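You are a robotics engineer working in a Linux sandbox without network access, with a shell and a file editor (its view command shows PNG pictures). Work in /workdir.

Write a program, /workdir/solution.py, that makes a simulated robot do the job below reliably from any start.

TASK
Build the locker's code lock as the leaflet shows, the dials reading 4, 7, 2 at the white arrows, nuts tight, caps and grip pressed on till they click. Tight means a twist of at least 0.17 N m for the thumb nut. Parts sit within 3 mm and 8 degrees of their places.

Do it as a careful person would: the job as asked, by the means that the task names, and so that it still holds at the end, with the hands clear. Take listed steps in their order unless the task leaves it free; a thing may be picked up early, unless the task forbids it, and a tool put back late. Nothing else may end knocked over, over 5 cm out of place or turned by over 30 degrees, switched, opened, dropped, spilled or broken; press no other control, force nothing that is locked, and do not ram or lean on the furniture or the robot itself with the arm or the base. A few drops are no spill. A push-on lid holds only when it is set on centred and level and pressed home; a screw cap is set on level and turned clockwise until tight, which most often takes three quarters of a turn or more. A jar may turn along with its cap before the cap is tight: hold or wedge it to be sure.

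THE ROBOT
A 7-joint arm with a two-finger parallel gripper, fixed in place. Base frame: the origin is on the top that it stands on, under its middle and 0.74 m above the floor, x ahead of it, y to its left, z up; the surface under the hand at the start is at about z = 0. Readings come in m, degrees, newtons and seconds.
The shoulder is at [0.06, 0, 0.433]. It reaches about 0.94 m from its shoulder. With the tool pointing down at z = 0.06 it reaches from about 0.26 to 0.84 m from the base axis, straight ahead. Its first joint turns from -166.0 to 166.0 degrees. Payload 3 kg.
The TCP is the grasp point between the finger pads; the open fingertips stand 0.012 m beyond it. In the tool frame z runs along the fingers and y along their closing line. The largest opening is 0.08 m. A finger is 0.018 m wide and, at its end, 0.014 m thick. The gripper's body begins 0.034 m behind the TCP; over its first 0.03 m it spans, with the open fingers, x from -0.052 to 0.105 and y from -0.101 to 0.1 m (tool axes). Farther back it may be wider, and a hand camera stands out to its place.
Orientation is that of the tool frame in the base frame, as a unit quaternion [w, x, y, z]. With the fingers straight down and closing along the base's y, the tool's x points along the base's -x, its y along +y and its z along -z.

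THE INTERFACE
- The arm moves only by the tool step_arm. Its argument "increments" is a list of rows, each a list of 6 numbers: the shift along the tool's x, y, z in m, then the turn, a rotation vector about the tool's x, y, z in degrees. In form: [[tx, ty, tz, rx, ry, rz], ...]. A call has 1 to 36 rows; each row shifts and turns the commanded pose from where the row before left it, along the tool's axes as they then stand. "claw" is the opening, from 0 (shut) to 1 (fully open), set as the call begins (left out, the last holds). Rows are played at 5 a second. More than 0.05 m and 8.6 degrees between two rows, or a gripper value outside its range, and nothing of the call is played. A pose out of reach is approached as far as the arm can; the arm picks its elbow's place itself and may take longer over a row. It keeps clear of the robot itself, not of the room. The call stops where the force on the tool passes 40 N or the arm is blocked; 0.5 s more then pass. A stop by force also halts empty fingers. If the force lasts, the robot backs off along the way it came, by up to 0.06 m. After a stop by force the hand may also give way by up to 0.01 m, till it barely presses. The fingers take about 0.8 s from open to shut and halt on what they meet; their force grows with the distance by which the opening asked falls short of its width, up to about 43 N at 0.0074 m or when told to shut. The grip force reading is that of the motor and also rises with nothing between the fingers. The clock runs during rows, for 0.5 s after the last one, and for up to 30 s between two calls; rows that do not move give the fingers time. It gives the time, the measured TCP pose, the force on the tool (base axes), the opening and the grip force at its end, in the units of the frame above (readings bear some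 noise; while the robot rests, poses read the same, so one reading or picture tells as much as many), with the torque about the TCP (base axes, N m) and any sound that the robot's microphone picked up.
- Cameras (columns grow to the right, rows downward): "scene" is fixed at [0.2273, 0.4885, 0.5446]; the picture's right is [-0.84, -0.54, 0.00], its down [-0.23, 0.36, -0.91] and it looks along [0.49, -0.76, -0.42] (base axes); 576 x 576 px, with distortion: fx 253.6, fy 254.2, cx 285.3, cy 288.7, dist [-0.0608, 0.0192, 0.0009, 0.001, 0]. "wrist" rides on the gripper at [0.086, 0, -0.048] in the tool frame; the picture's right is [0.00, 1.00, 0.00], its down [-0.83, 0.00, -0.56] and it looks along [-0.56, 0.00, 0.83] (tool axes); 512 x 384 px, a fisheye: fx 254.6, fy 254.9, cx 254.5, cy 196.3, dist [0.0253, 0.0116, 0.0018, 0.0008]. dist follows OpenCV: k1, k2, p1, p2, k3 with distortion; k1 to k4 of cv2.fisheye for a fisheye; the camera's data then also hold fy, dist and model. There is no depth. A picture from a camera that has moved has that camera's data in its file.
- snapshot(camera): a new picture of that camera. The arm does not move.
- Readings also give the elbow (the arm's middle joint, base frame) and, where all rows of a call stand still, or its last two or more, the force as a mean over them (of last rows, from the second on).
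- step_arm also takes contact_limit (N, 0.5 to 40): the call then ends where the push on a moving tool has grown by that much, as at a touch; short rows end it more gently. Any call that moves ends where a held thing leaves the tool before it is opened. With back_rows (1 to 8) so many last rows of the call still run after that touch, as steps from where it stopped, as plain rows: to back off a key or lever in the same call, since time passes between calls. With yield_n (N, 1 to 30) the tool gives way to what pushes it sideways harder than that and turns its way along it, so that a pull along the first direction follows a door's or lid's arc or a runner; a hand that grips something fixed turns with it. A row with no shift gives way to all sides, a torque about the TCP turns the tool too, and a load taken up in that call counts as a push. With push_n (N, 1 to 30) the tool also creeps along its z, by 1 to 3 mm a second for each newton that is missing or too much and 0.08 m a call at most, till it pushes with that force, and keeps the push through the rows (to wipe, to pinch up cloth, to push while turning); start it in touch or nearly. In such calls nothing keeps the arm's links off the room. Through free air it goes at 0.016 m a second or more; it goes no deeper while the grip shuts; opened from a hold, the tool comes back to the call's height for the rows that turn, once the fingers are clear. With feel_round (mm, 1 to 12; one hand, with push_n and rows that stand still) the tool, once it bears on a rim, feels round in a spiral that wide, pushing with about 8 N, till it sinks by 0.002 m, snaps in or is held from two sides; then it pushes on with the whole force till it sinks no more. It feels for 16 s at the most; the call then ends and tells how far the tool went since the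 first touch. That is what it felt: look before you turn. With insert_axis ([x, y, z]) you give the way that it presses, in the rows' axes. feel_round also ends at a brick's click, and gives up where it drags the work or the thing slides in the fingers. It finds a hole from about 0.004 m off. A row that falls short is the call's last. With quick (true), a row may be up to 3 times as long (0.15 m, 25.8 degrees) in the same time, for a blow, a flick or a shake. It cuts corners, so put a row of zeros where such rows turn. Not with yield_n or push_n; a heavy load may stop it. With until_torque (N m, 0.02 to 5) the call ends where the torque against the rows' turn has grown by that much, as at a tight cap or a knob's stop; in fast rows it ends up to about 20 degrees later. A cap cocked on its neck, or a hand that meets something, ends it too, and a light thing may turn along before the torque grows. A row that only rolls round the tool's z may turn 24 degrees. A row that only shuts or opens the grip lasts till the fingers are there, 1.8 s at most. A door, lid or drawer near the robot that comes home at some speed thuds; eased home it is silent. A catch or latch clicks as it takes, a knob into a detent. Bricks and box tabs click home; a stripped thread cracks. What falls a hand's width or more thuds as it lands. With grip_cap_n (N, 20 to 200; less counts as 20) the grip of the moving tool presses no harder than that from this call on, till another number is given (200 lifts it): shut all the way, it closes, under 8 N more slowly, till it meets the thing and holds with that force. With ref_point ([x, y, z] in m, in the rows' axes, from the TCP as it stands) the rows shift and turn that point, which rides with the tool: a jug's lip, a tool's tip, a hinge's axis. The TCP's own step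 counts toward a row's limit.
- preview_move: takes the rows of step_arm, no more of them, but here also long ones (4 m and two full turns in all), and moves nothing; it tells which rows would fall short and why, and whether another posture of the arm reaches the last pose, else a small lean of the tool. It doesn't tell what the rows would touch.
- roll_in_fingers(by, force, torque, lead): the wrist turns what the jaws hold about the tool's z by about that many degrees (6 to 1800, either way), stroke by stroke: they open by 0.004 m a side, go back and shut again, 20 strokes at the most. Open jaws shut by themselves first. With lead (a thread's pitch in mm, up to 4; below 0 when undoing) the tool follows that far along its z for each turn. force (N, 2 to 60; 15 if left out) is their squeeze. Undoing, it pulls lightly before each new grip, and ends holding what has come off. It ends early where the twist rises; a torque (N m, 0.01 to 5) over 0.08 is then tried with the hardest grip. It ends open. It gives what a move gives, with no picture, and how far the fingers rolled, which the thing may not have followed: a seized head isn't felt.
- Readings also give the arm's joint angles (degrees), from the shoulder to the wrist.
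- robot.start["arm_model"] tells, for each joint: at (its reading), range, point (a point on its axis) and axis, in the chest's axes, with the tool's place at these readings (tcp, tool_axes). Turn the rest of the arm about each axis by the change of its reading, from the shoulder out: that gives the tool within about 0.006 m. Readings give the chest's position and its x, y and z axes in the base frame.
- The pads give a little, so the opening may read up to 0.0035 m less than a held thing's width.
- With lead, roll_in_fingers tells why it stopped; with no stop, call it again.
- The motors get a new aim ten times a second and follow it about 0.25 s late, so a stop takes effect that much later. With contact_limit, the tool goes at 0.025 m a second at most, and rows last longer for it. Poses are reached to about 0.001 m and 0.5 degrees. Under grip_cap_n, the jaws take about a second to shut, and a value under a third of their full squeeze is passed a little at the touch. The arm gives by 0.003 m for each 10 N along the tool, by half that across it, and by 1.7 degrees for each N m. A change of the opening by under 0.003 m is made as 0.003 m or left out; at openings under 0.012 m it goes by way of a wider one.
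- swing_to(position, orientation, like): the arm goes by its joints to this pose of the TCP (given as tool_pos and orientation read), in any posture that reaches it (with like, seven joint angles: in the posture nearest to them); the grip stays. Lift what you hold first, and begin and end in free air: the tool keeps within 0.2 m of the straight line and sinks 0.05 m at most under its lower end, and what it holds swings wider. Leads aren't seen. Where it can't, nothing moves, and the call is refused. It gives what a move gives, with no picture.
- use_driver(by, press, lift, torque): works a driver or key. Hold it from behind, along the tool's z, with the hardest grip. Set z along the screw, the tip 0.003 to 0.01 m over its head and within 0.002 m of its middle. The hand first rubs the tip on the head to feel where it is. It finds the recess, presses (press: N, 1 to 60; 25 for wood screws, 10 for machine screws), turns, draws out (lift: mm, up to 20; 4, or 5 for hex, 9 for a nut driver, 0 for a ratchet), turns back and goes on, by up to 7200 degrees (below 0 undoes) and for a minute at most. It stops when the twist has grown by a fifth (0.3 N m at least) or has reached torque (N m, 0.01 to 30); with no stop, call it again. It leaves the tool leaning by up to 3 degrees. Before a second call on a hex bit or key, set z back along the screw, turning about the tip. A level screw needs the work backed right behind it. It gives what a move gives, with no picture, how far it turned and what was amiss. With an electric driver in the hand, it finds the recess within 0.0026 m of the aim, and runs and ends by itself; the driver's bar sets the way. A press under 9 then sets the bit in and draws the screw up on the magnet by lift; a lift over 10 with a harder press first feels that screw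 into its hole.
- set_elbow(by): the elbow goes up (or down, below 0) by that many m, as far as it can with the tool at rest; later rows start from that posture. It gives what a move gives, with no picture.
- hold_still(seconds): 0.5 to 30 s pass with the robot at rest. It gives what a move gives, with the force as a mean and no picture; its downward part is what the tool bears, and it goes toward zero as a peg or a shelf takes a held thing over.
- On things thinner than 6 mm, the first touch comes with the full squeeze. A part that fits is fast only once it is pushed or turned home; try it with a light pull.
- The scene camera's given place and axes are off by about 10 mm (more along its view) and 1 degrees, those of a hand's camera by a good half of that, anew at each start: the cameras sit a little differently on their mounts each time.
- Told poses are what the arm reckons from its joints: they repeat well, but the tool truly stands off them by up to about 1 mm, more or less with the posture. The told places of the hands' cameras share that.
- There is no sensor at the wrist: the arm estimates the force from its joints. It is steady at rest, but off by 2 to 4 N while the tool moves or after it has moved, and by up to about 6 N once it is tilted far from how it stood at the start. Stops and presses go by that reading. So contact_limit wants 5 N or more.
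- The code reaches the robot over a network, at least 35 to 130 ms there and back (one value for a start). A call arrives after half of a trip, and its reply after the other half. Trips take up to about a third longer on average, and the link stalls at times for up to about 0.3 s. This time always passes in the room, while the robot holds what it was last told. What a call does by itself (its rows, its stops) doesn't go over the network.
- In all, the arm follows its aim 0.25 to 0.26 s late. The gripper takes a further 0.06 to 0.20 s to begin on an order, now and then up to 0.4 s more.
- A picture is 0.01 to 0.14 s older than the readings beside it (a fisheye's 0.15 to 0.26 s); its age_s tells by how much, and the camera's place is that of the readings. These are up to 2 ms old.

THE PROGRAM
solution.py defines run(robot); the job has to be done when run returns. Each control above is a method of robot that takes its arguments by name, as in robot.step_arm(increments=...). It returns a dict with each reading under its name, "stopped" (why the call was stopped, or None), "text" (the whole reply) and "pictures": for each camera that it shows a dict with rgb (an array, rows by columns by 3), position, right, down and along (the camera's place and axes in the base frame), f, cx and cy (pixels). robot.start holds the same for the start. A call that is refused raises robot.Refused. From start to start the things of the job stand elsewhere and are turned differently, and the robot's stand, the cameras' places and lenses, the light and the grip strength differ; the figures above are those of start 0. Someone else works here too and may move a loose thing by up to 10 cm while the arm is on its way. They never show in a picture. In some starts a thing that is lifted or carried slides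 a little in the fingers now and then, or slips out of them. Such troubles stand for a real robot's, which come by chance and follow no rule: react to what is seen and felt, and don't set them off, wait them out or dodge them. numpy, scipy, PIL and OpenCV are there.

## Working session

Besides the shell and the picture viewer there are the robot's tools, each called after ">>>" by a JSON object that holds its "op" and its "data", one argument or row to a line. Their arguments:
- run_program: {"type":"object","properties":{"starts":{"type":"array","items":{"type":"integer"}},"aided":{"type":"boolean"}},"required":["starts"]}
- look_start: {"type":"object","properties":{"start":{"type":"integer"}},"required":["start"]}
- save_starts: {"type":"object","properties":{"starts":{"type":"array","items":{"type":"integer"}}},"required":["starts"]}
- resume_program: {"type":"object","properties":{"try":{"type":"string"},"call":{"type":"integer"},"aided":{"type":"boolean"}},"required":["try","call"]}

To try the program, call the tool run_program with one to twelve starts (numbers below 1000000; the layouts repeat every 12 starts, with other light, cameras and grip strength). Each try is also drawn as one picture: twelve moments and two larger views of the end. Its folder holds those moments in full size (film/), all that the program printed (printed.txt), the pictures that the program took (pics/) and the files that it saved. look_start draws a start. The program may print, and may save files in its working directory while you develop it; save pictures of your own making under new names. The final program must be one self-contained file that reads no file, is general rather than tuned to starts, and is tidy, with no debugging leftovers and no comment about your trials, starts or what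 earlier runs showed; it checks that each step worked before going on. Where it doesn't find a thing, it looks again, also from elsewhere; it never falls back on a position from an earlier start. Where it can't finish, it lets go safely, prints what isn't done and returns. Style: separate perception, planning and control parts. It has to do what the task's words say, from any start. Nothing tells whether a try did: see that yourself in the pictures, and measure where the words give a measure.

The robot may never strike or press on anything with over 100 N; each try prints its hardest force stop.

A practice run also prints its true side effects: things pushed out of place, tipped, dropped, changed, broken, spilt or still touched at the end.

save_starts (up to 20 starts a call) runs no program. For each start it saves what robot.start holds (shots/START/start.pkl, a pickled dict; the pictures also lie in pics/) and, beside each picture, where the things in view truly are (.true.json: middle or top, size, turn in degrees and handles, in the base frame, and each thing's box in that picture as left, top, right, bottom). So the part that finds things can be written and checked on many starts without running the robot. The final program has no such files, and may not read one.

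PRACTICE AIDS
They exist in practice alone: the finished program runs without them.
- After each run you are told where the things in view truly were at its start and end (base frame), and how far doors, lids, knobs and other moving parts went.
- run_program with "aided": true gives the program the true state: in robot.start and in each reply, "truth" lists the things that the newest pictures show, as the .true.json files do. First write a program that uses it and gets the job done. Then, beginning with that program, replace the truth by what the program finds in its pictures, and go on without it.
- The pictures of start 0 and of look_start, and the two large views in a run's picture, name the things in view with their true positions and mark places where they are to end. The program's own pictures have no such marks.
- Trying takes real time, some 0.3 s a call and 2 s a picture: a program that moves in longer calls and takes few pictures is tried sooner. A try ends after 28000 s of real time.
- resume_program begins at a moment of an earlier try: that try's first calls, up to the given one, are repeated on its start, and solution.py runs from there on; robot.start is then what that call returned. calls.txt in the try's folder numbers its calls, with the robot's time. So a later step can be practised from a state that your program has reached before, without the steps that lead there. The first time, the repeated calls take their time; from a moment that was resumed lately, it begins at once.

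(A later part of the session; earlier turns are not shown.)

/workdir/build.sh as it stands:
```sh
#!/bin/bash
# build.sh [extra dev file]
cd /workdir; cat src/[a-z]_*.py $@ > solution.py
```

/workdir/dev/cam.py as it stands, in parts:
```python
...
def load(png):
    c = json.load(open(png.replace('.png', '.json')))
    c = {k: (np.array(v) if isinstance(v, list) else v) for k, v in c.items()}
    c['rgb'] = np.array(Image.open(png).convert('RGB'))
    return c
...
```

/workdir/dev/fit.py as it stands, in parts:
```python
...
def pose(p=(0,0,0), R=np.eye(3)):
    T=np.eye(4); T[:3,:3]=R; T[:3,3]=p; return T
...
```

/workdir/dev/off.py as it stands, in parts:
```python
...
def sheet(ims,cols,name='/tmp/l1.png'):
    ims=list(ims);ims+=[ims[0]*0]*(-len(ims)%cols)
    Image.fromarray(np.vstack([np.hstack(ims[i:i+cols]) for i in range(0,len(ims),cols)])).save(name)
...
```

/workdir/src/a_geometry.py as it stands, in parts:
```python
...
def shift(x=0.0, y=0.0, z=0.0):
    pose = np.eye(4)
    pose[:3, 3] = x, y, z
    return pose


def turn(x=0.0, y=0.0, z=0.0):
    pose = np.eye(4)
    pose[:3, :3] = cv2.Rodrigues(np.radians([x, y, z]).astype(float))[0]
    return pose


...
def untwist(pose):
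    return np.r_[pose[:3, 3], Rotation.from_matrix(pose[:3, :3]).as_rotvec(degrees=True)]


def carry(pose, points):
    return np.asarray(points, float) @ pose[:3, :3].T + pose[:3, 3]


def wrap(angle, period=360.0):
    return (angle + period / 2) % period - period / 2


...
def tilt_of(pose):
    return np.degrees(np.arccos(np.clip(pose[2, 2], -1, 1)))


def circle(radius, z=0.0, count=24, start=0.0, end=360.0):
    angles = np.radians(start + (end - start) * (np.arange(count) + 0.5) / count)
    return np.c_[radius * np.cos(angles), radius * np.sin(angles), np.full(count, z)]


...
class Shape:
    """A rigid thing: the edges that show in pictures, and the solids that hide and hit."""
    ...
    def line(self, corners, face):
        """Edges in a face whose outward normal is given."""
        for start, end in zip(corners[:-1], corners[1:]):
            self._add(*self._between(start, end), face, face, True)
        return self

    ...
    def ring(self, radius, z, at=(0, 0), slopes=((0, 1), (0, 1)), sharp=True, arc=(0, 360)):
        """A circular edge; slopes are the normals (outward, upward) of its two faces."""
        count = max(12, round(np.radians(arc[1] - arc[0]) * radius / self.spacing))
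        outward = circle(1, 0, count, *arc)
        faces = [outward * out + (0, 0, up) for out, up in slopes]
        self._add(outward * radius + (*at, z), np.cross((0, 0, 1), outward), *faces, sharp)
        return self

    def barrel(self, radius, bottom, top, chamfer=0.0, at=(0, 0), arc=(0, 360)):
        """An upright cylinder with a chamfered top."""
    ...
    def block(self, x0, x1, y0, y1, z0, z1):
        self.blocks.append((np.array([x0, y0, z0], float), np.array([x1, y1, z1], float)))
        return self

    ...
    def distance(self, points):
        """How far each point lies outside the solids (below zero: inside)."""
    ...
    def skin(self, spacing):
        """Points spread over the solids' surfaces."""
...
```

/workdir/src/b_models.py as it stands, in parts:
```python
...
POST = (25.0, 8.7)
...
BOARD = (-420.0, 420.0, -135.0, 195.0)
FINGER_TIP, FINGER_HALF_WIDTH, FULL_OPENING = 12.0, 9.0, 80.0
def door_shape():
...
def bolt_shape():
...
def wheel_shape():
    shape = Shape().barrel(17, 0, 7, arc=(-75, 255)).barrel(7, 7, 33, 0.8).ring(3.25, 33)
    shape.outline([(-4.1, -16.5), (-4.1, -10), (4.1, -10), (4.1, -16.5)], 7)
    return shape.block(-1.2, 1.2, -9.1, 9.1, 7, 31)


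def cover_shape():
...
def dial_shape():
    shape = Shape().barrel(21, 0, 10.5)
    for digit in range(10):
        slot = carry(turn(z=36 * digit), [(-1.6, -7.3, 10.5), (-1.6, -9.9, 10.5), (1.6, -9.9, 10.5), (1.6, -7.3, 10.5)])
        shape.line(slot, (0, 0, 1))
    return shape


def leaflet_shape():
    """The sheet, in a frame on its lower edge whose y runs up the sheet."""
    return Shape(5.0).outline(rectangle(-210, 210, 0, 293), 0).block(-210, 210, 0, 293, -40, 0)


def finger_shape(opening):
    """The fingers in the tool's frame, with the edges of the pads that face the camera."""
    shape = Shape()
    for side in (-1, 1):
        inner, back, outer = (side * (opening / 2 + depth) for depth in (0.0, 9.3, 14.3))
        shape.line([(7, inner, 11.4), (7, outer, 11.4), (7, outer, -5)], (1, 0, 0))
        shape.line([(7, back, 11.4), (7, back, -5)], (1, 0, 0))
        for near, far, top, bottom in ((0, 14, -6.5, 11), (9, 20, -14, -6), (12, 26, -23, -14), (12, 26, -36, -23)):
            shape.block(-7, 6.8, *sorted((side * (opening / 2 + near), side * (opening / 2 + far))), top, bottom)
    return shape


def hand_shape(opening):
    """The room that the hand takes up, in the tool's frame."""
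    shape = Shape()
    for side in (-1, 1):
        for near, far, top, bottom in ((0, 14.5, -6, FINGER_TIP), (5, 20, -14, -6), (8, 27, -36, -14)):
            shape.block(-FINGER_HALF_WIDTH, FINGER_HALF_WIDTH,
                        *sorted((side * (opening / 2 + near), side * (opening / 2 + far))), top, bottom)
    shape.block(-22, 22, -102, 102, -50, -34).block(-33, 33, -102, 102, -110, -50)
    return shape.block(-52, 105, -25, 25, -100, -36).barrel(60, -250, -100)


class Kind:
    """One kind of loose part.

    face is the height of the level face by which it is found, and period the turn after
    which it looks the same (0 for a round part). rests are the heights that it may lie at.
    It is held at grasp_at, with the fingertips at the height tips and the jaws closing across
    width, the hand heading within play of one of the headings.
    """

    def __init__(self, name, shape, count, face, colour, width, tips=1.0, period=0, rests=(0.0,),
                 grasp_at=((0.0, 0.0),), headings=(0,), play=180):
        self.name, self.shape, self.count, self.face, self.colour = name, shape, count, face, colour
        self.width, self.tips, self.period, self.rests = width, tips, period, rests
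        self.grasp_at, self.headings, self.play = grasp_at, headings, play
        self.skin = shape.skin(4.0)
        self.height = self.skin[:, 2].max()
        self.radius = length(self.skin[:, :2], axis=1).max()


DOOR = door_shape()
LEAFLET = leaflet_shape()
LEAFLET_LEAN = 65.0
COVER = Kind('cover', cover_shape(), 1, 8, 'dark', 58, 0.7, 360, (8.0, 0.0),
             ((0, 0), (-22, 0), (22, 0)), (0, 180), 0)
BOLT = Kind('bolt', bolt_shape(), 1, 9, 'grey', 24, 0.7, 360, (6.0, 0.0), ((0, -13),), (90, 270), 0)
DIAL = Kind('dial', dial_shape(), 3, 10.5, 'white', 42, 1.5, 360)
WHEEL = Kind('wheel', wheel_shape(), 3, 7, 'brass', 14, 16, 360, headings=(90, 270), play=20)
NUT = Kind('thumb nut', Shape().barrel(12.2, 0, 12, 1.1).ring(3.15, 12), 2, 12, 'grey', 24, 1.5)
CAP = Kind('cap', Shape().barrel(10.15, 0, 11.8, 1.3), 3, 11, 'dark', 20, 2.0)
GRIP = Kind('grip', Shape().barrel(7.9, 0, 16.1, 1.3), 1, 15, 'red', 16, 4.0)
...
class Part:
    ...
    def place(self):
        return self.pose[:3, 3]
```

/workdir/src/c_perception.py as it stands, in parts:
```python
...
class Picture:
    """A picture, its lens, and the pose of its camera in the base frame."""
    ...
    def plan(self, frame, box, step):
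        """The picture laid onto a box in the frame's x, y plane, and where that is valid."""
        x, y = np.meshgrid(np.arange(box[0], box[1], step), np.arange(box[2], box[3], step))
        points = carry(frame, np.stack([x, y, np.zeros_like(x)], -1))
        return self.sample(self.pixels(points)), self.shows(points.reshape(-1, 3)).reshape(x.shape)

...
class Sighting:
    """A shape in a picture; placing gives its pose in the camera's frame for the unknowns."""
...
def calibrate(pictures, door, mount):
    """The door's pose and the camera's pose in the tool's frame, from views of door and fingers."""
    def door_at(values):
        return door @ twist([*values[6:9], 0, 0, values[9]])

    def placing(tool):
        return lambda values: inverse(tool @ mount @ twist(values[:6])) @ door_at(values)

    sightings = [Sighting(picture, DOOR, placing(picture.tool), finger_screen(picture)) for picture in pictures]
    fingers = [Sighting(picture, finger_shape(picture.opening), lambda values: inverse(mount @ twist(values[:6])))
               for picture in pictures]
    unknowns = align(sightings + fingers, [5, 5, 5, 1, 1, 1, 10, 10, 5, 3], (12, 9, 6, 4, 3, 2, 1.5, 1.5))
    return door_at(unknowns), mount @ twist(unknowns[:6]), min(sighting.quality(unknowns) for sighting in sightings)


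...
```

View /workdir/runs/007_start5/pics/000_scene.png

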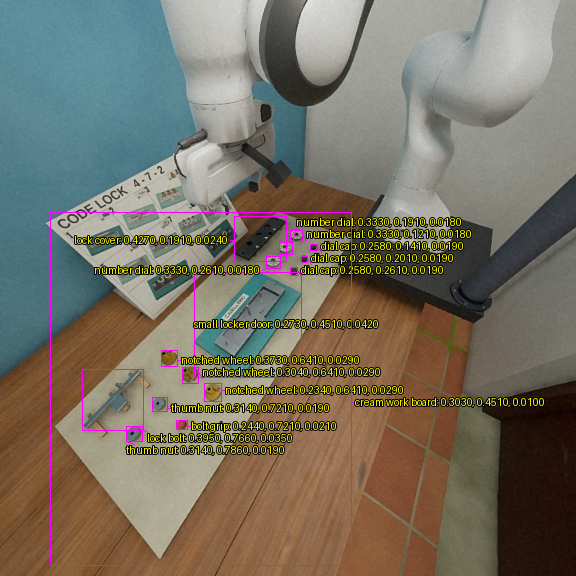

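View /workdir/runs/007_start5/pics/000_wrist.png

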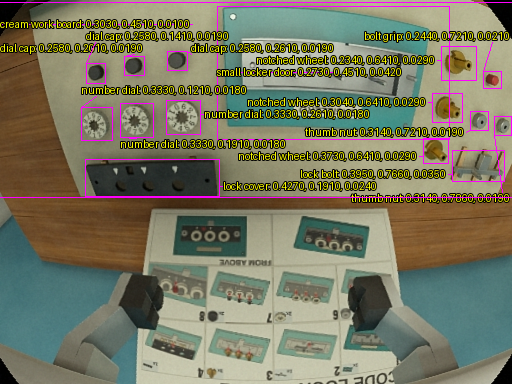

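```bash
cd /workdir && python3 - <<'E'
import pickle,numpy as np
np.set_printoptions(precision=3,suppress=True,linewidth=160)
for s in (5,8):
    d=pickle.load(open(f'shots/{s}/start.pkl','rb'))
    print(d.keys())
    m=d['arm_model']
    print(m if not isinstance(m,dict) else {k:v for k,v in m.items()})
    c=d['pictures']['scene'];print(c['position'],c['along'],c['right'])
E
```

```text
dict_keys(['stopped', 'text', 'time', 'tool_pos', 'orientation', 'wrist_force', 'torque', 'opening', 'gripper_force', 'joint angles', 'elbow', 'chest position', 'chest axes', 'pictures', 'arm_model'])
{'at': [51.13, -4.22, 2.47, 146.52, 0.32, 37.77, 53.35], 'range': [[-164.0, 164.0], [-99.0, 99.0], [-164.0, 164.0], [6.0, 174.0], [-164.0, 164.0], [-33.0, 179.0], [-209.0, 119.0]], 'point': [[0.06, 0.0, 0.0], [0.06, 0.0, 0.0], [0.0454, -0.0181, 0.3152], [0.0942, 0.0481, 0.3212], [0.273, 0.2892, 0.0679], [0.273, 0.2892, 0.0679], [0.3254, 0.3597, -0.0393]], 'axis': [[0.0, 0.0, 1.0], [-0.7785, 0.6276, 0.0], [-0.0462, -0.0573, 0.9973], [-0.8048, 0.5935, -0.0032], [0.3649, 0.4907, -0.7913], [-0.8022, 0.5971, 0.0003], [-0.0009, -0.0008, -1.0]], 'slides': [False, False, False, False, False, False, False], 'tcp': [0.3253, 0.3596, -0.1393], 'tool_axes': [[-1.0, 0.0001, 0.0009], [0.0001, 1.0, -0.0008], [-0.0009, -0.0008, -1.0]]}
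[0.055 0.642 0.539] [ 0.319 -0.512 -0.797] [-0.849 -0.528  0.   ]
dict_keys(['stopped', 'text', 'time', 'tool_pos', 'orientation', 'wrist_force', 'torque', 'opening', 'gripper_force', 'joint angles', 'elbow', 'chest position', 'chest axes', 'pictures', 'arm_model'])
{'at': [-25.8, -10.22, -5.02, 161.33, -1.84, 28.86, -29.1], 'range': [[-164.0, 164.0], [-99.0, 99.0], [-164.0, 164.0], [6.0, 174.0], [-164.0, 164.0], [-33.0, 179.0], [-209.0, 119.0]], 'point': [[0.06, 0.0, 0.0], [0.06, 0.0, 0.0], [0.0095, 0.0244, 0.311], [0.0792, -0.0173, 0.3256], [0.3029, -0.145, 0.0291], [0.3029, -0.145, 0.0291], [0.3798, -0.1878, -0.0778]], 'axis': [[0.0, 0.0, 1.0], [0.4352, 0.9003, 0.0], [-0.1598, 0.0772, 0.9841], [0.5111, 0.8594, 0.0155], [0.4218, -0.235, -0.8757], [0.4867, 0.8735, 0.0], [0.0002, -0.0001, -1.0]], 'slides': [False, False, False, False, False, False, False], 'tcp': [0.3798, -0.1879, -0.1778], 'tool_axes': [[-1.0, 0.0004, -0.0001], [0.0004, 1.0, -0.0001], [0.0002, -0.0001, -1.0]]}
[0.058 0.49  0.544] [ 0.554 -0.676 -0.486] [-0.773 -0.634  0.   ]
```

View /workdir/shots/8/pics/000_scene.png

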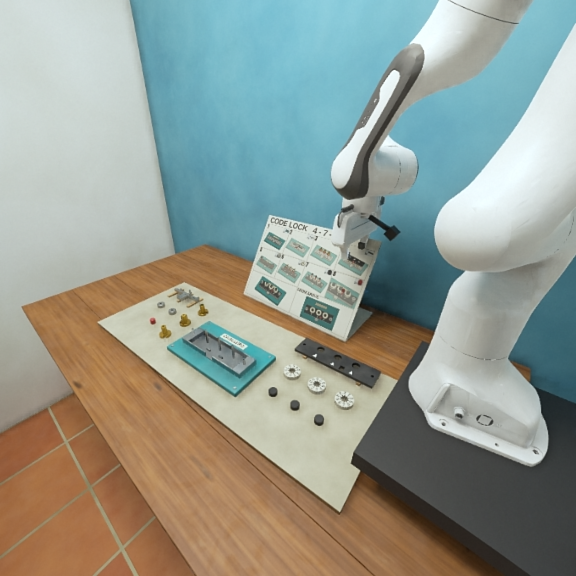

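```bash
cd /workdir && cat > src/e_arm.py <<'E'
# ============================================================================ control

STILL = [0.0] * 6


class Arm:
    """Moves the tool through poses and keeps the latest readings."""

    def __init__(self, robot):
        self.robot = robot
        self.note(robot.start)
        self.aim = self.pose

    def note(self, reply):
        w, x, y, z = reply['orientation']
        self.pose = shift(*(1000 * np.array(reply['tool_pos'])))
        self.pose[:3, :3] = Rotation.from_quat([x, y, z, w]).as_matrix()
        self.force = np.array(reply.get('mean force') or reply['wrist_force'], float)
        self.opening = 1000 * reply['opening']
        self.stopped = reply['stopped']
        self.text = reply['text']
        self.reply = reply

    def rows(self, poses):
        """The increments that lead from the present aim through the poses."""
        steps = [untwist(inverse(before) @ after) for before, after in zip([self.aim, *poses], poses)]
        return [[*(step[:3] / 1000).tolist(), *step[3:].tolist()] for step in steps]

    def follow(self, poses, **options):
        """Plays the poses, one a row. Tells whether the arm went through without a stop."""
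        for first in range(0, len(poses), 36):
            batch = poses[first:first + 36]
            self.note(self.robot.step_arm(increments=self.rows(batch), **options))
            self.aim = self.pose if self.stopped else batch[-1]
            if self.stopped:
                return False
        return True

    def move(self, *goals, stride=40.0, rest=2, **options):
        """Goes through the goals in straight lines, by at most stride a row."""
        return self.follow(path([self.aim, *goals], stride) + [goals[-1]] * rest, **options)
E
cat > src/d_planning.py <<'E'
# ============================================================================ planning

BASE_AXIS = np.array([60.0, 0.0])
SHOULDER = np.array([60.0, 0.0, 433.0])
HEADING_RANGE = (-108.0, 198.0)


def tool_pose(place, heading, lean=0.0):
    """The tool with its camera looking along the heading, leaning so that the camera rises."""
    return shift(*place) @ turn(z=heading) @ turn(y=lean) @ np.diag([-1.0, 1.0, -1.0, 1.0])


def bearing_of(place):
    return np.degrees(np.arctan2(place[1] - BASE_AXIS[1], place[0] - BASE_AXIS[0]))


def heading_of(tool):
    """The tool's heading, counted in the turn that the last joint allows there."""
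    middle = bearing_of(tool[:3, 3]) + np.mean(HEADING_RANGE)
    return middle + wrap(np.degrees(np.arctan2(-tool[0, 1], tool[1, 1])) - middle)


def path(corners, stride):
    """Tool poses along straight lines through the corners, without the first."""
    poses = []
    for start, end in zip(corners[:-1], corners[1:]):
        headings = np.array([heading_of(start), heading_of(end)])
        leans = np.array([untwist(inverse(tool_pose(tool[:3, 3], heading)) @ tool)[3:]
                          for tool, heading in zip((start, end), headings)])
        swing = abs(headings[1] - headings[0]) + length(leans[1] - leans[0])
        count = max(1, int(np.ceil(max(length(end[:3, 3] - start[:3, 3]) / stride, swing / 8.0))))
        for share in np.arange(1, count + 1) / count:
            mix = np.array([1 - share, share])
            poses.append(tool_pose(mix @ [start[:3, 3], end[:3, 3]], mix @ headings) @ turn(*(mix @ leans)))
    return poses
E
cat > dev/x1.py <<'E'


def run(robot):
    import pickle
    a = Arm(robot)
    sc = robot.start['pictures']['scene']
    eye = np.array(sc['position']) * 1000
    print(eye, sc['along'])
    a.move(tool_pose((250, 400, 360), 0))
    for name, hd in (('side', 35), ('front', 125), ('side2', 215), ('back', -40)):
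        a.move(tool_pose((215, 440, 440), hd), rest=3)
        r = robot.snapshot(camera='scene')
        pickle.dump({'r': r, 'pose': a.pose}, open(name + '.pkl', 'wb'))
        print(name, a.pose[:3, 3], a.stopped, a.reply['joint angles'])
E
./build.sh dev/x1.py; python3 -c "import solution"
```

```text
(no output)
```

>>> {"op": "run_program", "data": {
  "starts": [5]
}}

```text
start 5: the program ran to its end; ended at 19 s after 9 calls; force stops 0; side effects: none; picture: runs/008_start5/film.png
truly, at the start (base frame, m): small locker door middle [0.273, 0.451, 0.042], turned -90.0 degrees; lock bolt middle [0.395, 0.766, 0.035], turned -90.0 degrees; lock cover middle [0.427, 0.191, 0.024], turned -90.0 degrees; notched wheel middle [0.234, 0.641, 0.029], turned -40.0 degrees; number dial middle [0.333, 0.261, 0.018], turned -70.0 degrees; notched wheel middle [0.304, 0.641, 0.029], turned -125.0 degrees; number dial middle [0.333, 0.191, 0.018], turned -170.0 degrees; notched wheel middle [0.373, 0.641, 0.029], turned 10.0 degrees; number dial middle [0.333, 0.121, 0.018], turned 40.0 degrees; dial cap middle [0.258, 0.261, 0.019], turned -90.0 degrees; dial cap middle [0.258, 0.201, 0.019], turned -90.0 degrees; dial cap middle [0.258, 0.141, 0.019], turned -90.0 degrees; thumb nut middle [0.314, 0.721, 0.019], turned -90.0 degrees; thumb nut middle [0.314, 0.786, 0.019], turned -90.0 degrees; bolt grip middle [0.244, 0.721, 0.021], turned -90.0 degrees; cream work board middle [0.303, 0.451, 0.01], turned -90.0 degrees
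truly, at the end (base frame, m): small locker door middle [0.273, 0.451, 0.042], turned -90.0 degrees; lock bolt middle [0.395, 0.766, 0.035], turned -90.0 degrees; lock cover middle [0.427, 0.191, 0.024], turned -90.0 degrees; notched wheel middle [0.234, 0.641, 0.029], turned -40.0 degrees; number dial middle [0.333, 0.261, 0.018], turned -70.0 degrees; notched wheel middle [0.304, 0.641, 0.029], turned -125.0 degrees; number dial middle [0.333, 0.191, 0.018], turned -170.0 degrees; notched wheel middle [0.373, 0.641, 0.029], turned 10.0 degrees; number dial middle [0.333, 0.121, 0.018], turned 40.0 degrees; dial cap middle [0.258, 0.261, 0.019], turned -90.0 degrees; dial cap middle [0.258, 0.201, 0.019], turned -90.0 degrees; dial cap middle [0.258, 0.141, 0.019], turned -90.0 degrees; thumb nut middle [0.314, 0.721, 0.019], turned -90.0 degrees; thumb nut middle [0.314, 0.786, 0.019], turned -90.0 degrees; bolt grip middle [0.244, 0.721, 0.021], turned -90.0 degrees; cream work board middle [0.303, 0.451, 0.01], turned -90.0 degrees
[ 54.8 642.2 538.9] [ 0.319  -0.5125 -0.7972]
side [214.9 439.4 440.2] None [60.9, -14.6, 9.2, 133.2, 2.5, 61.2, 33.8]
front [215.3 439.6 439.7] None [71.5, -14.3, -1.0, 133.1, -0.1, 61.2, -54.1]
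side2 [214.8 439.9 439.5] None [79.0, -14.4, -7.9, 133.1, -2.2, 61.1, -142.5]
back [215.3 439.7 439.8] None [52.4, -15.0, 17.2, 133.1, 4.9, 61.3, 106.8]
```

```bash
cd /workdir && cat > /tmp/t.py <<'E'
exec(open('/workdir/dev/off.py').read())
ims=[]
for n,ax in (('side',0),('front',1),('side2',0),('back',1)):
    d=pickle.load(open(f'runs/008_start5/{n}.pkl','rb'));p=Picture(d['r']['pictures']['scene']);T=d['pose']
    # plane image: tool x-z (or y-z) plane through the TCP
    F=T@(np.array([[1,0,0,0],[0,0,-1,0],[0,1,0,0],[0,0,0,1.]]) if ax==0 else np.array([[0,0,1,0],[1,0,0,0],[0,1,0,0],[0,0,0,1.]]))
    p.image=np.float32(p.data['rgb'])
    im,v=p.plan(F,(-140,140,-170,30),0.5);im=np.uint8(np.clip(im,0,255)).copy()
    for k in range(-140,140,20): cv2.line(im,((k+140)*2,392),((k+140)*2,400),(255,0,0) if k else (0,255,0),1)
    for k in range(-160,30,20): cv2.line(im,(0,(k+170)*2),(8,(k+170)*2),(255,0,0) if k else (0,255,0),1)
    cv2.circle(im,(280,340),2,(255,0,255),-1)
    ims.append(im)
sheet(ims,2)
p=Picture(pickle.load(open('shots/8/start.pkl','rb'))['pictures']['scene'])
im,v=p.plan(shift(z=100),(-300,300,-300,300),1);Image.fromarray(np.uint8(np.clip(im,0,255))).save('/tmp/l2.png')
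E
python3 /tmp/t.py
```

```text
(no output)
```

View /tmp/l1.png

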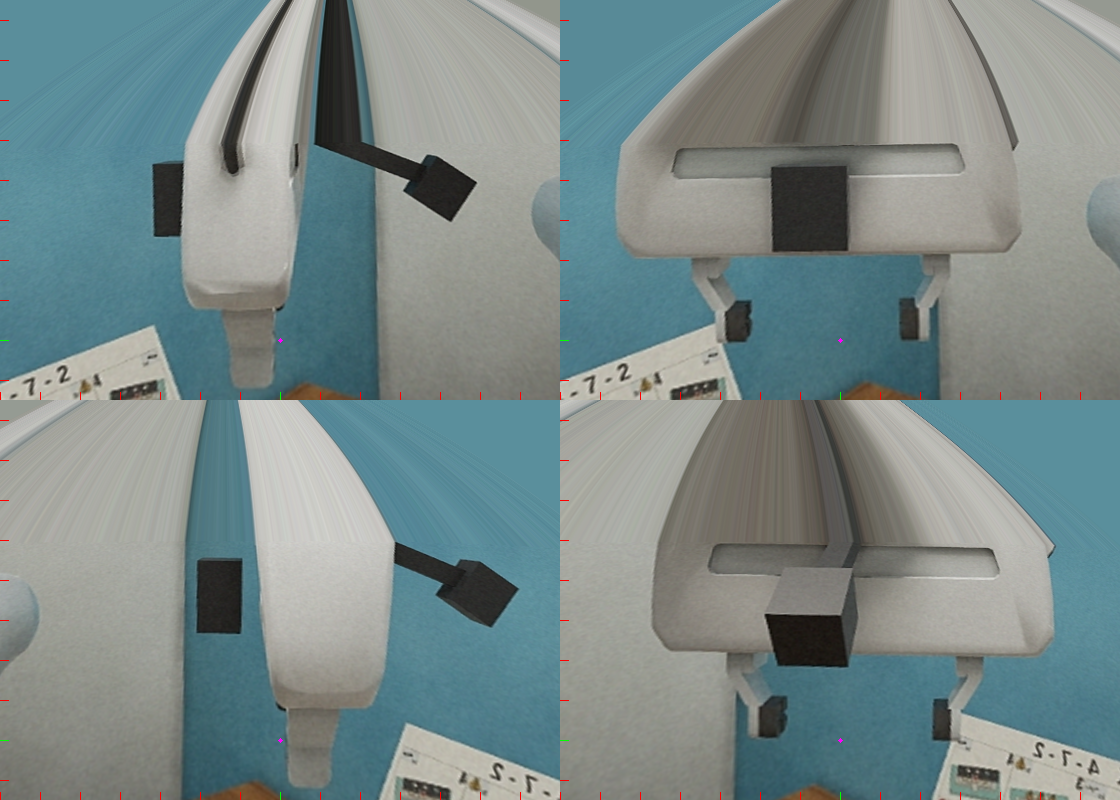

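View /tmp/l2.png

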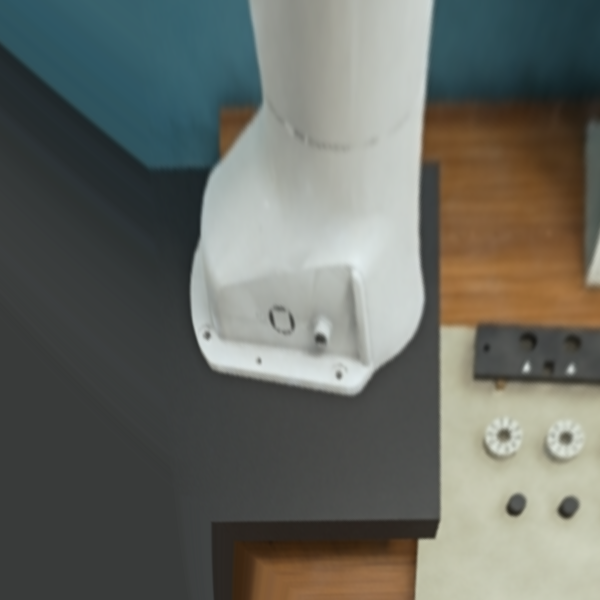

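```bash
cd /workdir
cat > dev/x2.py <<'E'


def stretch(tool):
    flange = carry(tool, (0, 0, -207)) - SHOULDER
    along = flange @ tool[:3, 2]
    return np.hypot(along, np.sqrt(flange @ flange - along ** 2) - 88)


def run(robot):
    a = Arm(robot)
    a.move(tool_pose((450, 0, 340), 0))
    def test(T):
        up = shift(z=60) @ T
        r = robot.preview_move(increments=a.rows(path([a.aim, up], 100)[-35:] + [T]))
        return r.get('would fall short')
    for hd in (0, 90, 180):
        a.move(tool_pose((450, 0, 200), hd))
        for lean in (0, 15, -12):
            out = []
            for r in (170, 185, 200, 215):
                T = tool_pose((60 + r, 0, 26), hd, lean)
                t = test(T)
                out.append('%d:%d%s' % (r, stretch(T), ' X' if t else ' ok'))
                if t and r == 185: msg = t
            print('near', hd, lean, out)
    print(msg)
    for lean in (0, 15, 30, 40):
        out = []
        for st in (700, 708, 712, 715, 718):
            r = next(r for r in range(700, 900) if stretch(tool_pose((60 + r, 0, 28), 180, lean)) >= st)
            t = test(tool_pose((60 + r, 0, 28), 180, lean))
            out.append('%d:%d%s' % (r, st, ' X' if t else ' ok'))
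        print('far', lean, out)
    print(t)
    for st in (690, 700, 708, 712, 716):
        r = next(r for r in range(700, 900) if stretch(tool_pose((60 + r, 0, 80), 180, 35)) >= st)
        T = tool_pose((60 + r, 0, 80), 180, 35)
        a.move(T)
        print(st, r, np.round(untwist(inverse(T) @ a.pose), 2), a.reply['joint angles'], a.force, a.reply['time'])
E
./build.sh dev/x2.py
```

```text
(no output)
```

>>> {"op": "run_program", "data": {
  "starts": [8]
}}

```text
start 8: the program ran to its end; ended at 24 s after 65 calls; force stops 0; side effects: none; picture: runs/009_start8/film.png
truly, at the start (base frame, m): small locker door middle [0.559, 0.154, 0.042], turned -177.0 degrees; lock bolt middle [0.88, 0.051, 0.035], turned -177.0 degrees; lock cover middle [0.308, -0.016, 0.024], turned -177.0 degrees; notched wheel middle [0.746, 0.204, 0.029], turned -127.0 degrees; number dial middle [0.372, 0.082, 0.018], turned -157.0 degrees; notched wheel middle [0.75, 0.134, 0.029], turned 148.0 degrees; number dial middle [0.303, 0.078, 0.018], turned 103.0 degrees; notched wheel middle [0.754, 0.065, 0.029], turned -77.0 degrees; number dial middle [0.233, 0.074, 0.018], turned -47.0 degrees; dial cap middle [0.368, 0.157, 0.019], turned -177.0 degrees; dial cap middle [0.308, 0.154, 0.019], turned -177.0 degrees; dial cap middle [0.248, 0.15, 0.019], turned -177.0 degrees; thumb nut middle [0.83, 0.129, 0.019], turned -177.0 degrees; thumb nut middle [0.895, 0.133, 0.019], turned -177.0 degrees; bolt grip middle [0.826, 0.199, 0.021], turned -177.0 degrees; code lock leaflet middle [0.547, -0.213, 0.133], turned -179.0 degrees
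truly, at the end (base frame, m): small locker door middle [0.559, 0.154, 0.042], turned -177.0 degrees; lock bolt middle [0.88, 0.051, 0.035], turned -177.0 degrees; lock cover middle [0.308, -0.016, 0.024], turned -177.0 degrees; notched wheel middle [0.746, 0.204, 0.029], turned -127.0 degrees; number dial middle [0.372, 0.082, 0.018], turned -157.0 degrees; notched wheel middle [0.75, 0.134, 0.029], turned 148.0 degrees; number dial middle [0.303, 0.078, 0.018], turned 103.0 degrees; notched wheel middle [0.754, 0.065, 0.029], turned -77.0 degrees; number dial middle [0.233, 0.074, 0.018], turned -47.0 degrees; dial cap middle [0.368, 0.157, 0.019], turned -177.0 degrees; dial cap middle [0.308, 0.154, 0.019], turned -177.0 degrees; dial cap middle [0.248, 0.15, 0.019], turned -177.0 degrees; thumb nut middle [0.83, 0.129, 0.019], turned -177.0 degrees; thumb nut middle [0.895, 0.133, 0.019], turned -177.0 degrees; bolt grip middle [0.826, 0.199, 0.021], turned -177.0 degrees; cream work board middle [0.56, 0.124, 0.01], turned -177.0 degrees
near 0 0 ['170:216 X', '185:222 X', '200:229 X', '215:236 ok']
near 0 15 ['170:230 X', '185:239 X', '200:249 ok', '215:260 ok']
near 0 -12 ['170:226 X', '185:229 X', '200:233 X', '215:238 ok']
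near 90 0 ['170:216 X', '185:222 X', '200:229 X', '215:236 ok']
near 90 15 ['170:217 X', '185:224 X', '200:231 X', '215:239 ok']
near 90 -12 ['170:216 X', '185:223 X', '200:230 X', '215:238 ok']
near 180 0 ['170:216 ok', '185:222 ok', '200:229 ok', '215:236 ok']
near 180 15 ['170:231 X', '185:234 X', '200:237 ok', '215:242 ok']
near 180 -12 ['170:225 ok', '185:234 ok', '200:243 ok', '215:253 ok']
row 4 (row 4: the arm would meet the robot's body; short by 0.017 m and 0.0 degrees; no clear posture reaches the last pose from here; it does with the tool turned by [14.0, 0.0, 4.0] degrees about the base axes)
far 0 ['760:700 ok', '768:708 ok', '772:712 ok', '776:715 ok', '779:718 ok']
far 15 ['801:700 ok', '809:708 ok', '814:712 ok', '817:715 ok', '820:718 ok']
far 30 ['826:700 ok', '835:708 ok', '839:712 ok', '842:715 ok', '846:718 ok']
far 40 ['832:700 ok', '841:708 ok', '845:712 ok', '849:715 ok', '852:718 ok']
None
690 840 [ 0.27 -0.2   0.31 -0.07 -0.09 -0.14] [-7.3, 78.2, 9.3, 58.0, -26.5, 10.2, -163.6] [ 0.23 -1.79  1.07] 19.1
700 851 [ 0.13  0.1   0.34 -0.11 -0.09 -0.03] [-7.3, 81.5, 10.9, 51.7, -25.8, 13.3, -165.7] [-0.18 -1.9   0.2 ] 20.2
708 860 [ 0.71  0.2   0.38 -0.11 -0.09 -0.03] [-6.9, 85.4, 12.5, 44.4, -24.8, 16.8, -168.2] [-0.84 -1.97 -0.09] 21.4
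712 864 [ 0.16 -0.1   0.11 -0.11 -0.09 -0.03] [-6.6, 87.3, 13.1, 40.8, -24.3, 18.5, -169.3] [-0.45 -1.52 -0.87] 22.6
716 868 [ 0.13  0.9   0.34 -0.11 -0.09 -0.03] [-5.9, 90.6, 14.1, 34.6, -23.3, 21.2, -171.3] [-0.16 -1.02 -0.25] 23.8
```

```bash
cd /workdir
python3 - <<'E'
import re
s=open('src/b_models.py').read()
a=s.index('def leaflet_shape'); b=s.index('def finger_shape')
s=s[:a]+s[b:]
a=s.index('def hand_shape')
s=s[:a]+'''def hand_shape(opening):
    """The room that the hand takes up, in the tool's frame."""
    shape = Shape()
    for side in (-1, 1):
        for near, far, top, bottom in ((0, 14.5, -6, FINGER_TIP), (3, 21, -14, -6), (8, 29, -34, -14)):
            shape.block(-FINGER_HALF_WIDTH, FINGER_HALF_WIDTH,
                        *sorted((side * (opening / 2 + near), side * (opening / 2 + far))), top, bottom)
    shape.block(-20, 20, -95, 95, -42, -34).block(-24, 24, -101, 101, -60, -42).block(-32, 32, -103, 103, -100, -60)
    shape.block(-53, -30, -20, 20, -88, -45).block(72, 112, -15, 15, -85, -38).block(30, 80, -8, 8, -112, -65)
    return shape.barrel(55, -260, -100)


class Kind:
    """One kind of loose part.

    It is found by its level face at the height face, lying at one of the heights rests. The
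    jaws close across width, on one of the places grasp_at, with their tips at the height tips
    and the hand at one of the headings. A part without headings is round.
    """

    def __init__(self, name, shape, face, width, tips, headings=(), grasp_at=((0, 0),), rests=(0.0,)):
        self.name, self.shape, self.face, self.width, self.tips = name, shape, face, width, tips
        self.headings, self.grasp_at, self.rests = headings, grasp_at, rests
        self.round = not headings
        self.skin = shape.skin(3.0)
        self.height = self.skin[:, 2].max()
        self.radius = length(self.skin[:, :2], axis=1).max()


DOOR = Kind('door', door_shape(), 14, 150, 0, (0,))
COVER = Kind('cover', cover_shape(), 8, 58, 0.8, (0, 180), ((0, 0), (-20, 0), (20, 0)), (8.0, 0.0))
BOLT = Kind('bolt', bolt_shape(), 9, 10, 13.7, range(0, 360, 15), (POST,), (6.0, 0.0))
DIAL = Kind('dial', dial_shape(), 10.5, 42, 1.5, range(0, 360, 6))
WHEEL = Kind('wheel', wheel_shape(), 7, 14, 16, (75, 90, 105, 255, 270, 285))
NUT = Kind('thumb nut', Shape().barrel(12.2, 0, 12, 1.1).ring(3.15, 12), 12, 24, 1.5)
CAP = Kind('cap', Shape().barrel(10.15, 0, 11.8, 1.3), 11, 20, 2.0)
GRIP = Kind('grip', Shape().barrel(7.9, 0, 16.1, 1.3), 15, 16, 9.7)
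KINDS = (COVER, BOLT, DIAL, WHEEL, NUT, CAP, GRIP)


class Part:
    """A thing of a kind and its pose in the base frame."""

    def __init__(self, kind, pose):
        self.kind, self.pose = kind, pose

    @property
    def place(self):
        return self.pose[:3, 3]
'''
open('src/b_models.py','w').write(s)
s=open('src/c_perception.py').read()
s=s.replace("Sighting(picture, DOOR, placing","Sighting(picture, DOOR.shape, placing")
open('src/c_perception.py','w').write(s)
E
cat > src/d_planning.py <<'E'
# ============================================================================ planning

SHOULDER = np.array([60.0, 0.0, 433.0])
WRIST_BEHIND, WRIST_ASIDE, LONGEST_STRETCH = 207.0, 88.0, 715.0
HEADING_RANGE = (-108.0, 198.0)
CAMERA_AT = (86.0, 0.0, -48.0)
PLINTH = Shape().block(-250, 142, -140, 225, 0, 102)
LEAFLET_SIDE = Shape().block(-900, 900, 0, 300, -500, 0)
LEAFLET_SIDE_AT = shift(y=BOARD[3] + 33) @ turn(x=65)
JAW_GAP = 5.0


def tool_pose(place, heading, lean=0.0):
    """The tool with its camera looking along the heading, leaning so that the camera rises."""
    return shift(*place) @ turn(z=heading) @ turn(y=lean) @ np.diag([-1.0, 1.0, -1.0, 1.0])


def viewpoint(target, heading, lean, height, slant):
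    """The tool's pose from which the camera sees the target from a height, slant off the vertical."""
    eye = carry(shift(*target) @ turn(z=heading), (-height * np.tan(np.radians(slant)), 0, height))
    return tool_pose(eye - carry(tool_pose((0, 0, 0), heading, lean), CAMERA_AT), heading, lean)


def bearing_of(place):
    return np.degrees(np.arctan2(place[1] - SHOULDER[1], place[0] - SHOULDER[0]))


def heading_of(tool):
    """The tool's heading, counted in the turn that the last joint allows there."""
    middle = bearing_of(tool[:3, 3]) + np.mean(HEADING_RANGE)
    return middle + wrap(np.degrees(np.arctan2(-tool[0, 1], tool[1, 1])) - middle)


def ease_of(tool):
    """Near one well within the arm's reach and the last joint's range, below zero outside."""
    flange = carry(tool, (0, 0, -WRIST_BEHIND)) - SHOULDER
    along = flange @ tool[:3, 2]
    stretch = np.hypot(along, np.sqrt(flange @ flange - along ** 2) - WRIST_ASIDE)
    heading = heading_of(tool) - bearing_of(tool[:3, 3])
    nearest = 165 if heading > 150 else 215
    return min(1.0, (LONGEST_STRETCH - stretch) / 25, (length(tool[:2, 3] - SHOULDER[:2]) - nearest) / 30,
               (heading - HEADING_RANGE[0]) / 25, (HEADING_RANGE[1] - heading) / 15)


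def path(corners, stride, swing=8.0):
    """Tool poses along straight lines through the corners, without the first."""
    poses = []
    for ends in zip(corners[:-1], corners[1:]):
        places = np.array([tool[:3, 3] for tool in ends])
        headings = np.array([heading_of(tool) for tool in ends])
        leans = np.array([untwist(inverse(tool_pose(tool[:3, 3], heading)) @ tool)[3:]
                          for tool, heading in zip(ends, headings)])
        angle = np.hypot(headings[1] - headings[0], length(leans[1] - leans[0]))
        count = max(1, int(np.ceil(max(length(places[1] - places[0]) / stride, angle / swing))))
        for share in np.arange(1, count + 1) / count:
            mix = np.array([1 - share, share])
            poses.append(tool_pose(mix @ places, mix @ headings) @ turn(*(mix @ leans)))
    return poses


def holds(kind, leans):
    """The tool's poses, in a part's frame, in which it can hold the part."""
    for lean, place, heading in itertools.product(leans, kind.grasp_at, kind.headings or (0,)):
        sine, cosine = np.sin(np.radians(lean)), np.cos(np.radians(lean))
        height = kind.tips + FINGER_TIP * cosine + FINGER_HALF_WIDTH * abs(sine)
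        yield shift(*place) @ turn(z=heading) @ tool_pose((7 * sine, 0, height), 0, lean)


def alike(kind, pose):
    """The poses in which a part lies just as it does in this one."""
    return [pose @ turn(z=yaw) for yaw in (range(0, 360, 15) if kind.round else (0,))]


class Bench:
    """What is known of the work place: the door, the parts built onto it and the loose ones."""

    def __init__(self, door):
        self.board = door
        self.door = Part(DOOR, door)
        self.built = []
        self.loose = []

    def things(self, skip=None):
        return [thing for thing in (self.door, *self.built, *self.loose) if thing is not skip]

    def screens(self, skip=None):
        return [(thing.kind.shape, thing.pose) for thing in self.things(skip)]

    def clearance(self, tool, opening, skip=None):
        """The least gap between the hand and what stands about."""
        hand = hand_shape(opening)
        corners = carry(tool, hand.skin(60.0))
        gaps = [PLINTH.distance(corners).min() - 5,
                LEAFLET_SIDE.distance(carry(inverse(self.board @ LEAFLET_SIDE_AT), corners)).min()]
        for thing in self.things(skip):
            if length(thing.place[:2] - tool[:2, 3]) < thing.kind.radius + 160:
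                gaps.append(hand.distance(carry(inverse(tool) @ thing.pose, thing.kind.tops)).min())
        return min(gaps)

    def merit(self, tool, opening, skip=None):
        """How good a pose is for the hand; minus infinity if it is not to be taken."""
        ease = ease_of(tool)
        gap = self.clearance(tool, opening, skip) if ease >= 0 else -1
        return ease + min(gap, 12) / 6 if gap > 0.3 else -np.inf

    def grasps(self, part, goal, hand_now, leans=(0,)):
        """Pairs of tool poses that take the part up and set it at the goal, the best first."""
        kind, plans = part.kind, []
        opening = kind.width + 2 * JAW_GAP

        def options(pose, hold, skip):
            return [(self.merit(tool, opening, skip) - abs(heading_of(tool) - heading_of(hand_now)) / 900, tool)
                    for tool in (turned @ hold for turned in alike(kind, pose))]

        for hold in holds(kind, leans):
            ending, down = (0, None) if goal is None else max(options(goal, hold, part), key=lambda pair: pair[0])
            if np.isfinite(ending):
                plans += [(merit + ending - tilt_of(-hold) / 40, up, down) for merit, up in options(part.pose, hold, part)]
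        return [plan[1:] for plan in sorted(plans, key=lambda plan: -plan[0]) if np.isfinite(plan[0])]

    def views(self, target, height, slant, wanted, opening):
        """Tool poses from which to look at the target, those heading as wanted first."""
        found = []
        for lean, heading in itertools.product((0, 15, 30, 40), range(0, 360, 30)):
            tool = viewpoint(target, wanted + heading, lean, height + 0.6 * lean, slant - 0.4 * lean)
            found.append((min(self.merit(tool, opening), 2.0) - lean / 30 - abs(wrap(heading)) / 200, tool))
        return [tool for merit, tool in sorted(found, key=lambda pair: -pair[0]) if np.isfinite(merit)]
E
sed -i 's/        self.skin = shape.skin(3.0)/        self.skin = shape.skin(3.0)\n        self.tops = self.skin[self.skin[:, 2] > 5]/' src/b_models.py
cat > /tmp/t.py <<'E'
exec(open('/workdir/dev/off.py').read())
b=Bench(shift(273,451,12)@turn(z=-90))
print(len(DOOR.tops))
p=Part(BOLT,b.board@shift(-315,120,6));b.loose=[p]
t=time.time();g=b.grasps(p,b.board@shift(0,-35,17),tool_pose((300,300,300),0));print(len(g),time.time()-t)
for u,d in g[:5]:print(u[:3,3],heading_of(u),ease_of(u),heading_of(d)+90,b.clearance(d,20,p))
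t=time.time();g=b.grasps(p,None,tool_pose((300,300,300),0),(0,10,20,30,40));print(len(g),time.time()-t)
for u,d in g[:5]:print(u[:3,3],heading_of(u),ease_of(u),tilt_of(-u))
t=time.time();g=b.views(p.place,130,12,0,80);print(len(g),time.time()-t)
for u in g[:3]:print(u[:3,3],heading_of(u),ease_of(u),tilt_of(-u))
E
python3 /tmp/t.py
```

```text
11863
0 0.25812721252441406
14 0.021930694580078125
[399.23 738.53  46.59] 224.99999999999997 1.0 29.999999999999993
[399.95 737.97  46.59] 240.0 1.0 29.999999999999993
[400.5  738.93  46.05] 240.0 0.7275481000307127 19.999999999999993
[398.67 739.25  46.59] 210.00000000000006 0.923818441995877 29.999999999999993
[400.01 739.31  46.05] 224.99999999999994 0.6113266707551793 19.999999999999993
8 0.11166214942932129
[363.82 715.45 100.  ] 240.0 0.5716313025389536 0.0
[342.45 736.82 100.  ] 210.00000000000006 0.10674868944417085 0.0
[364.98 717.47  88.38] 240.0 1.0 14.999999999999996
```

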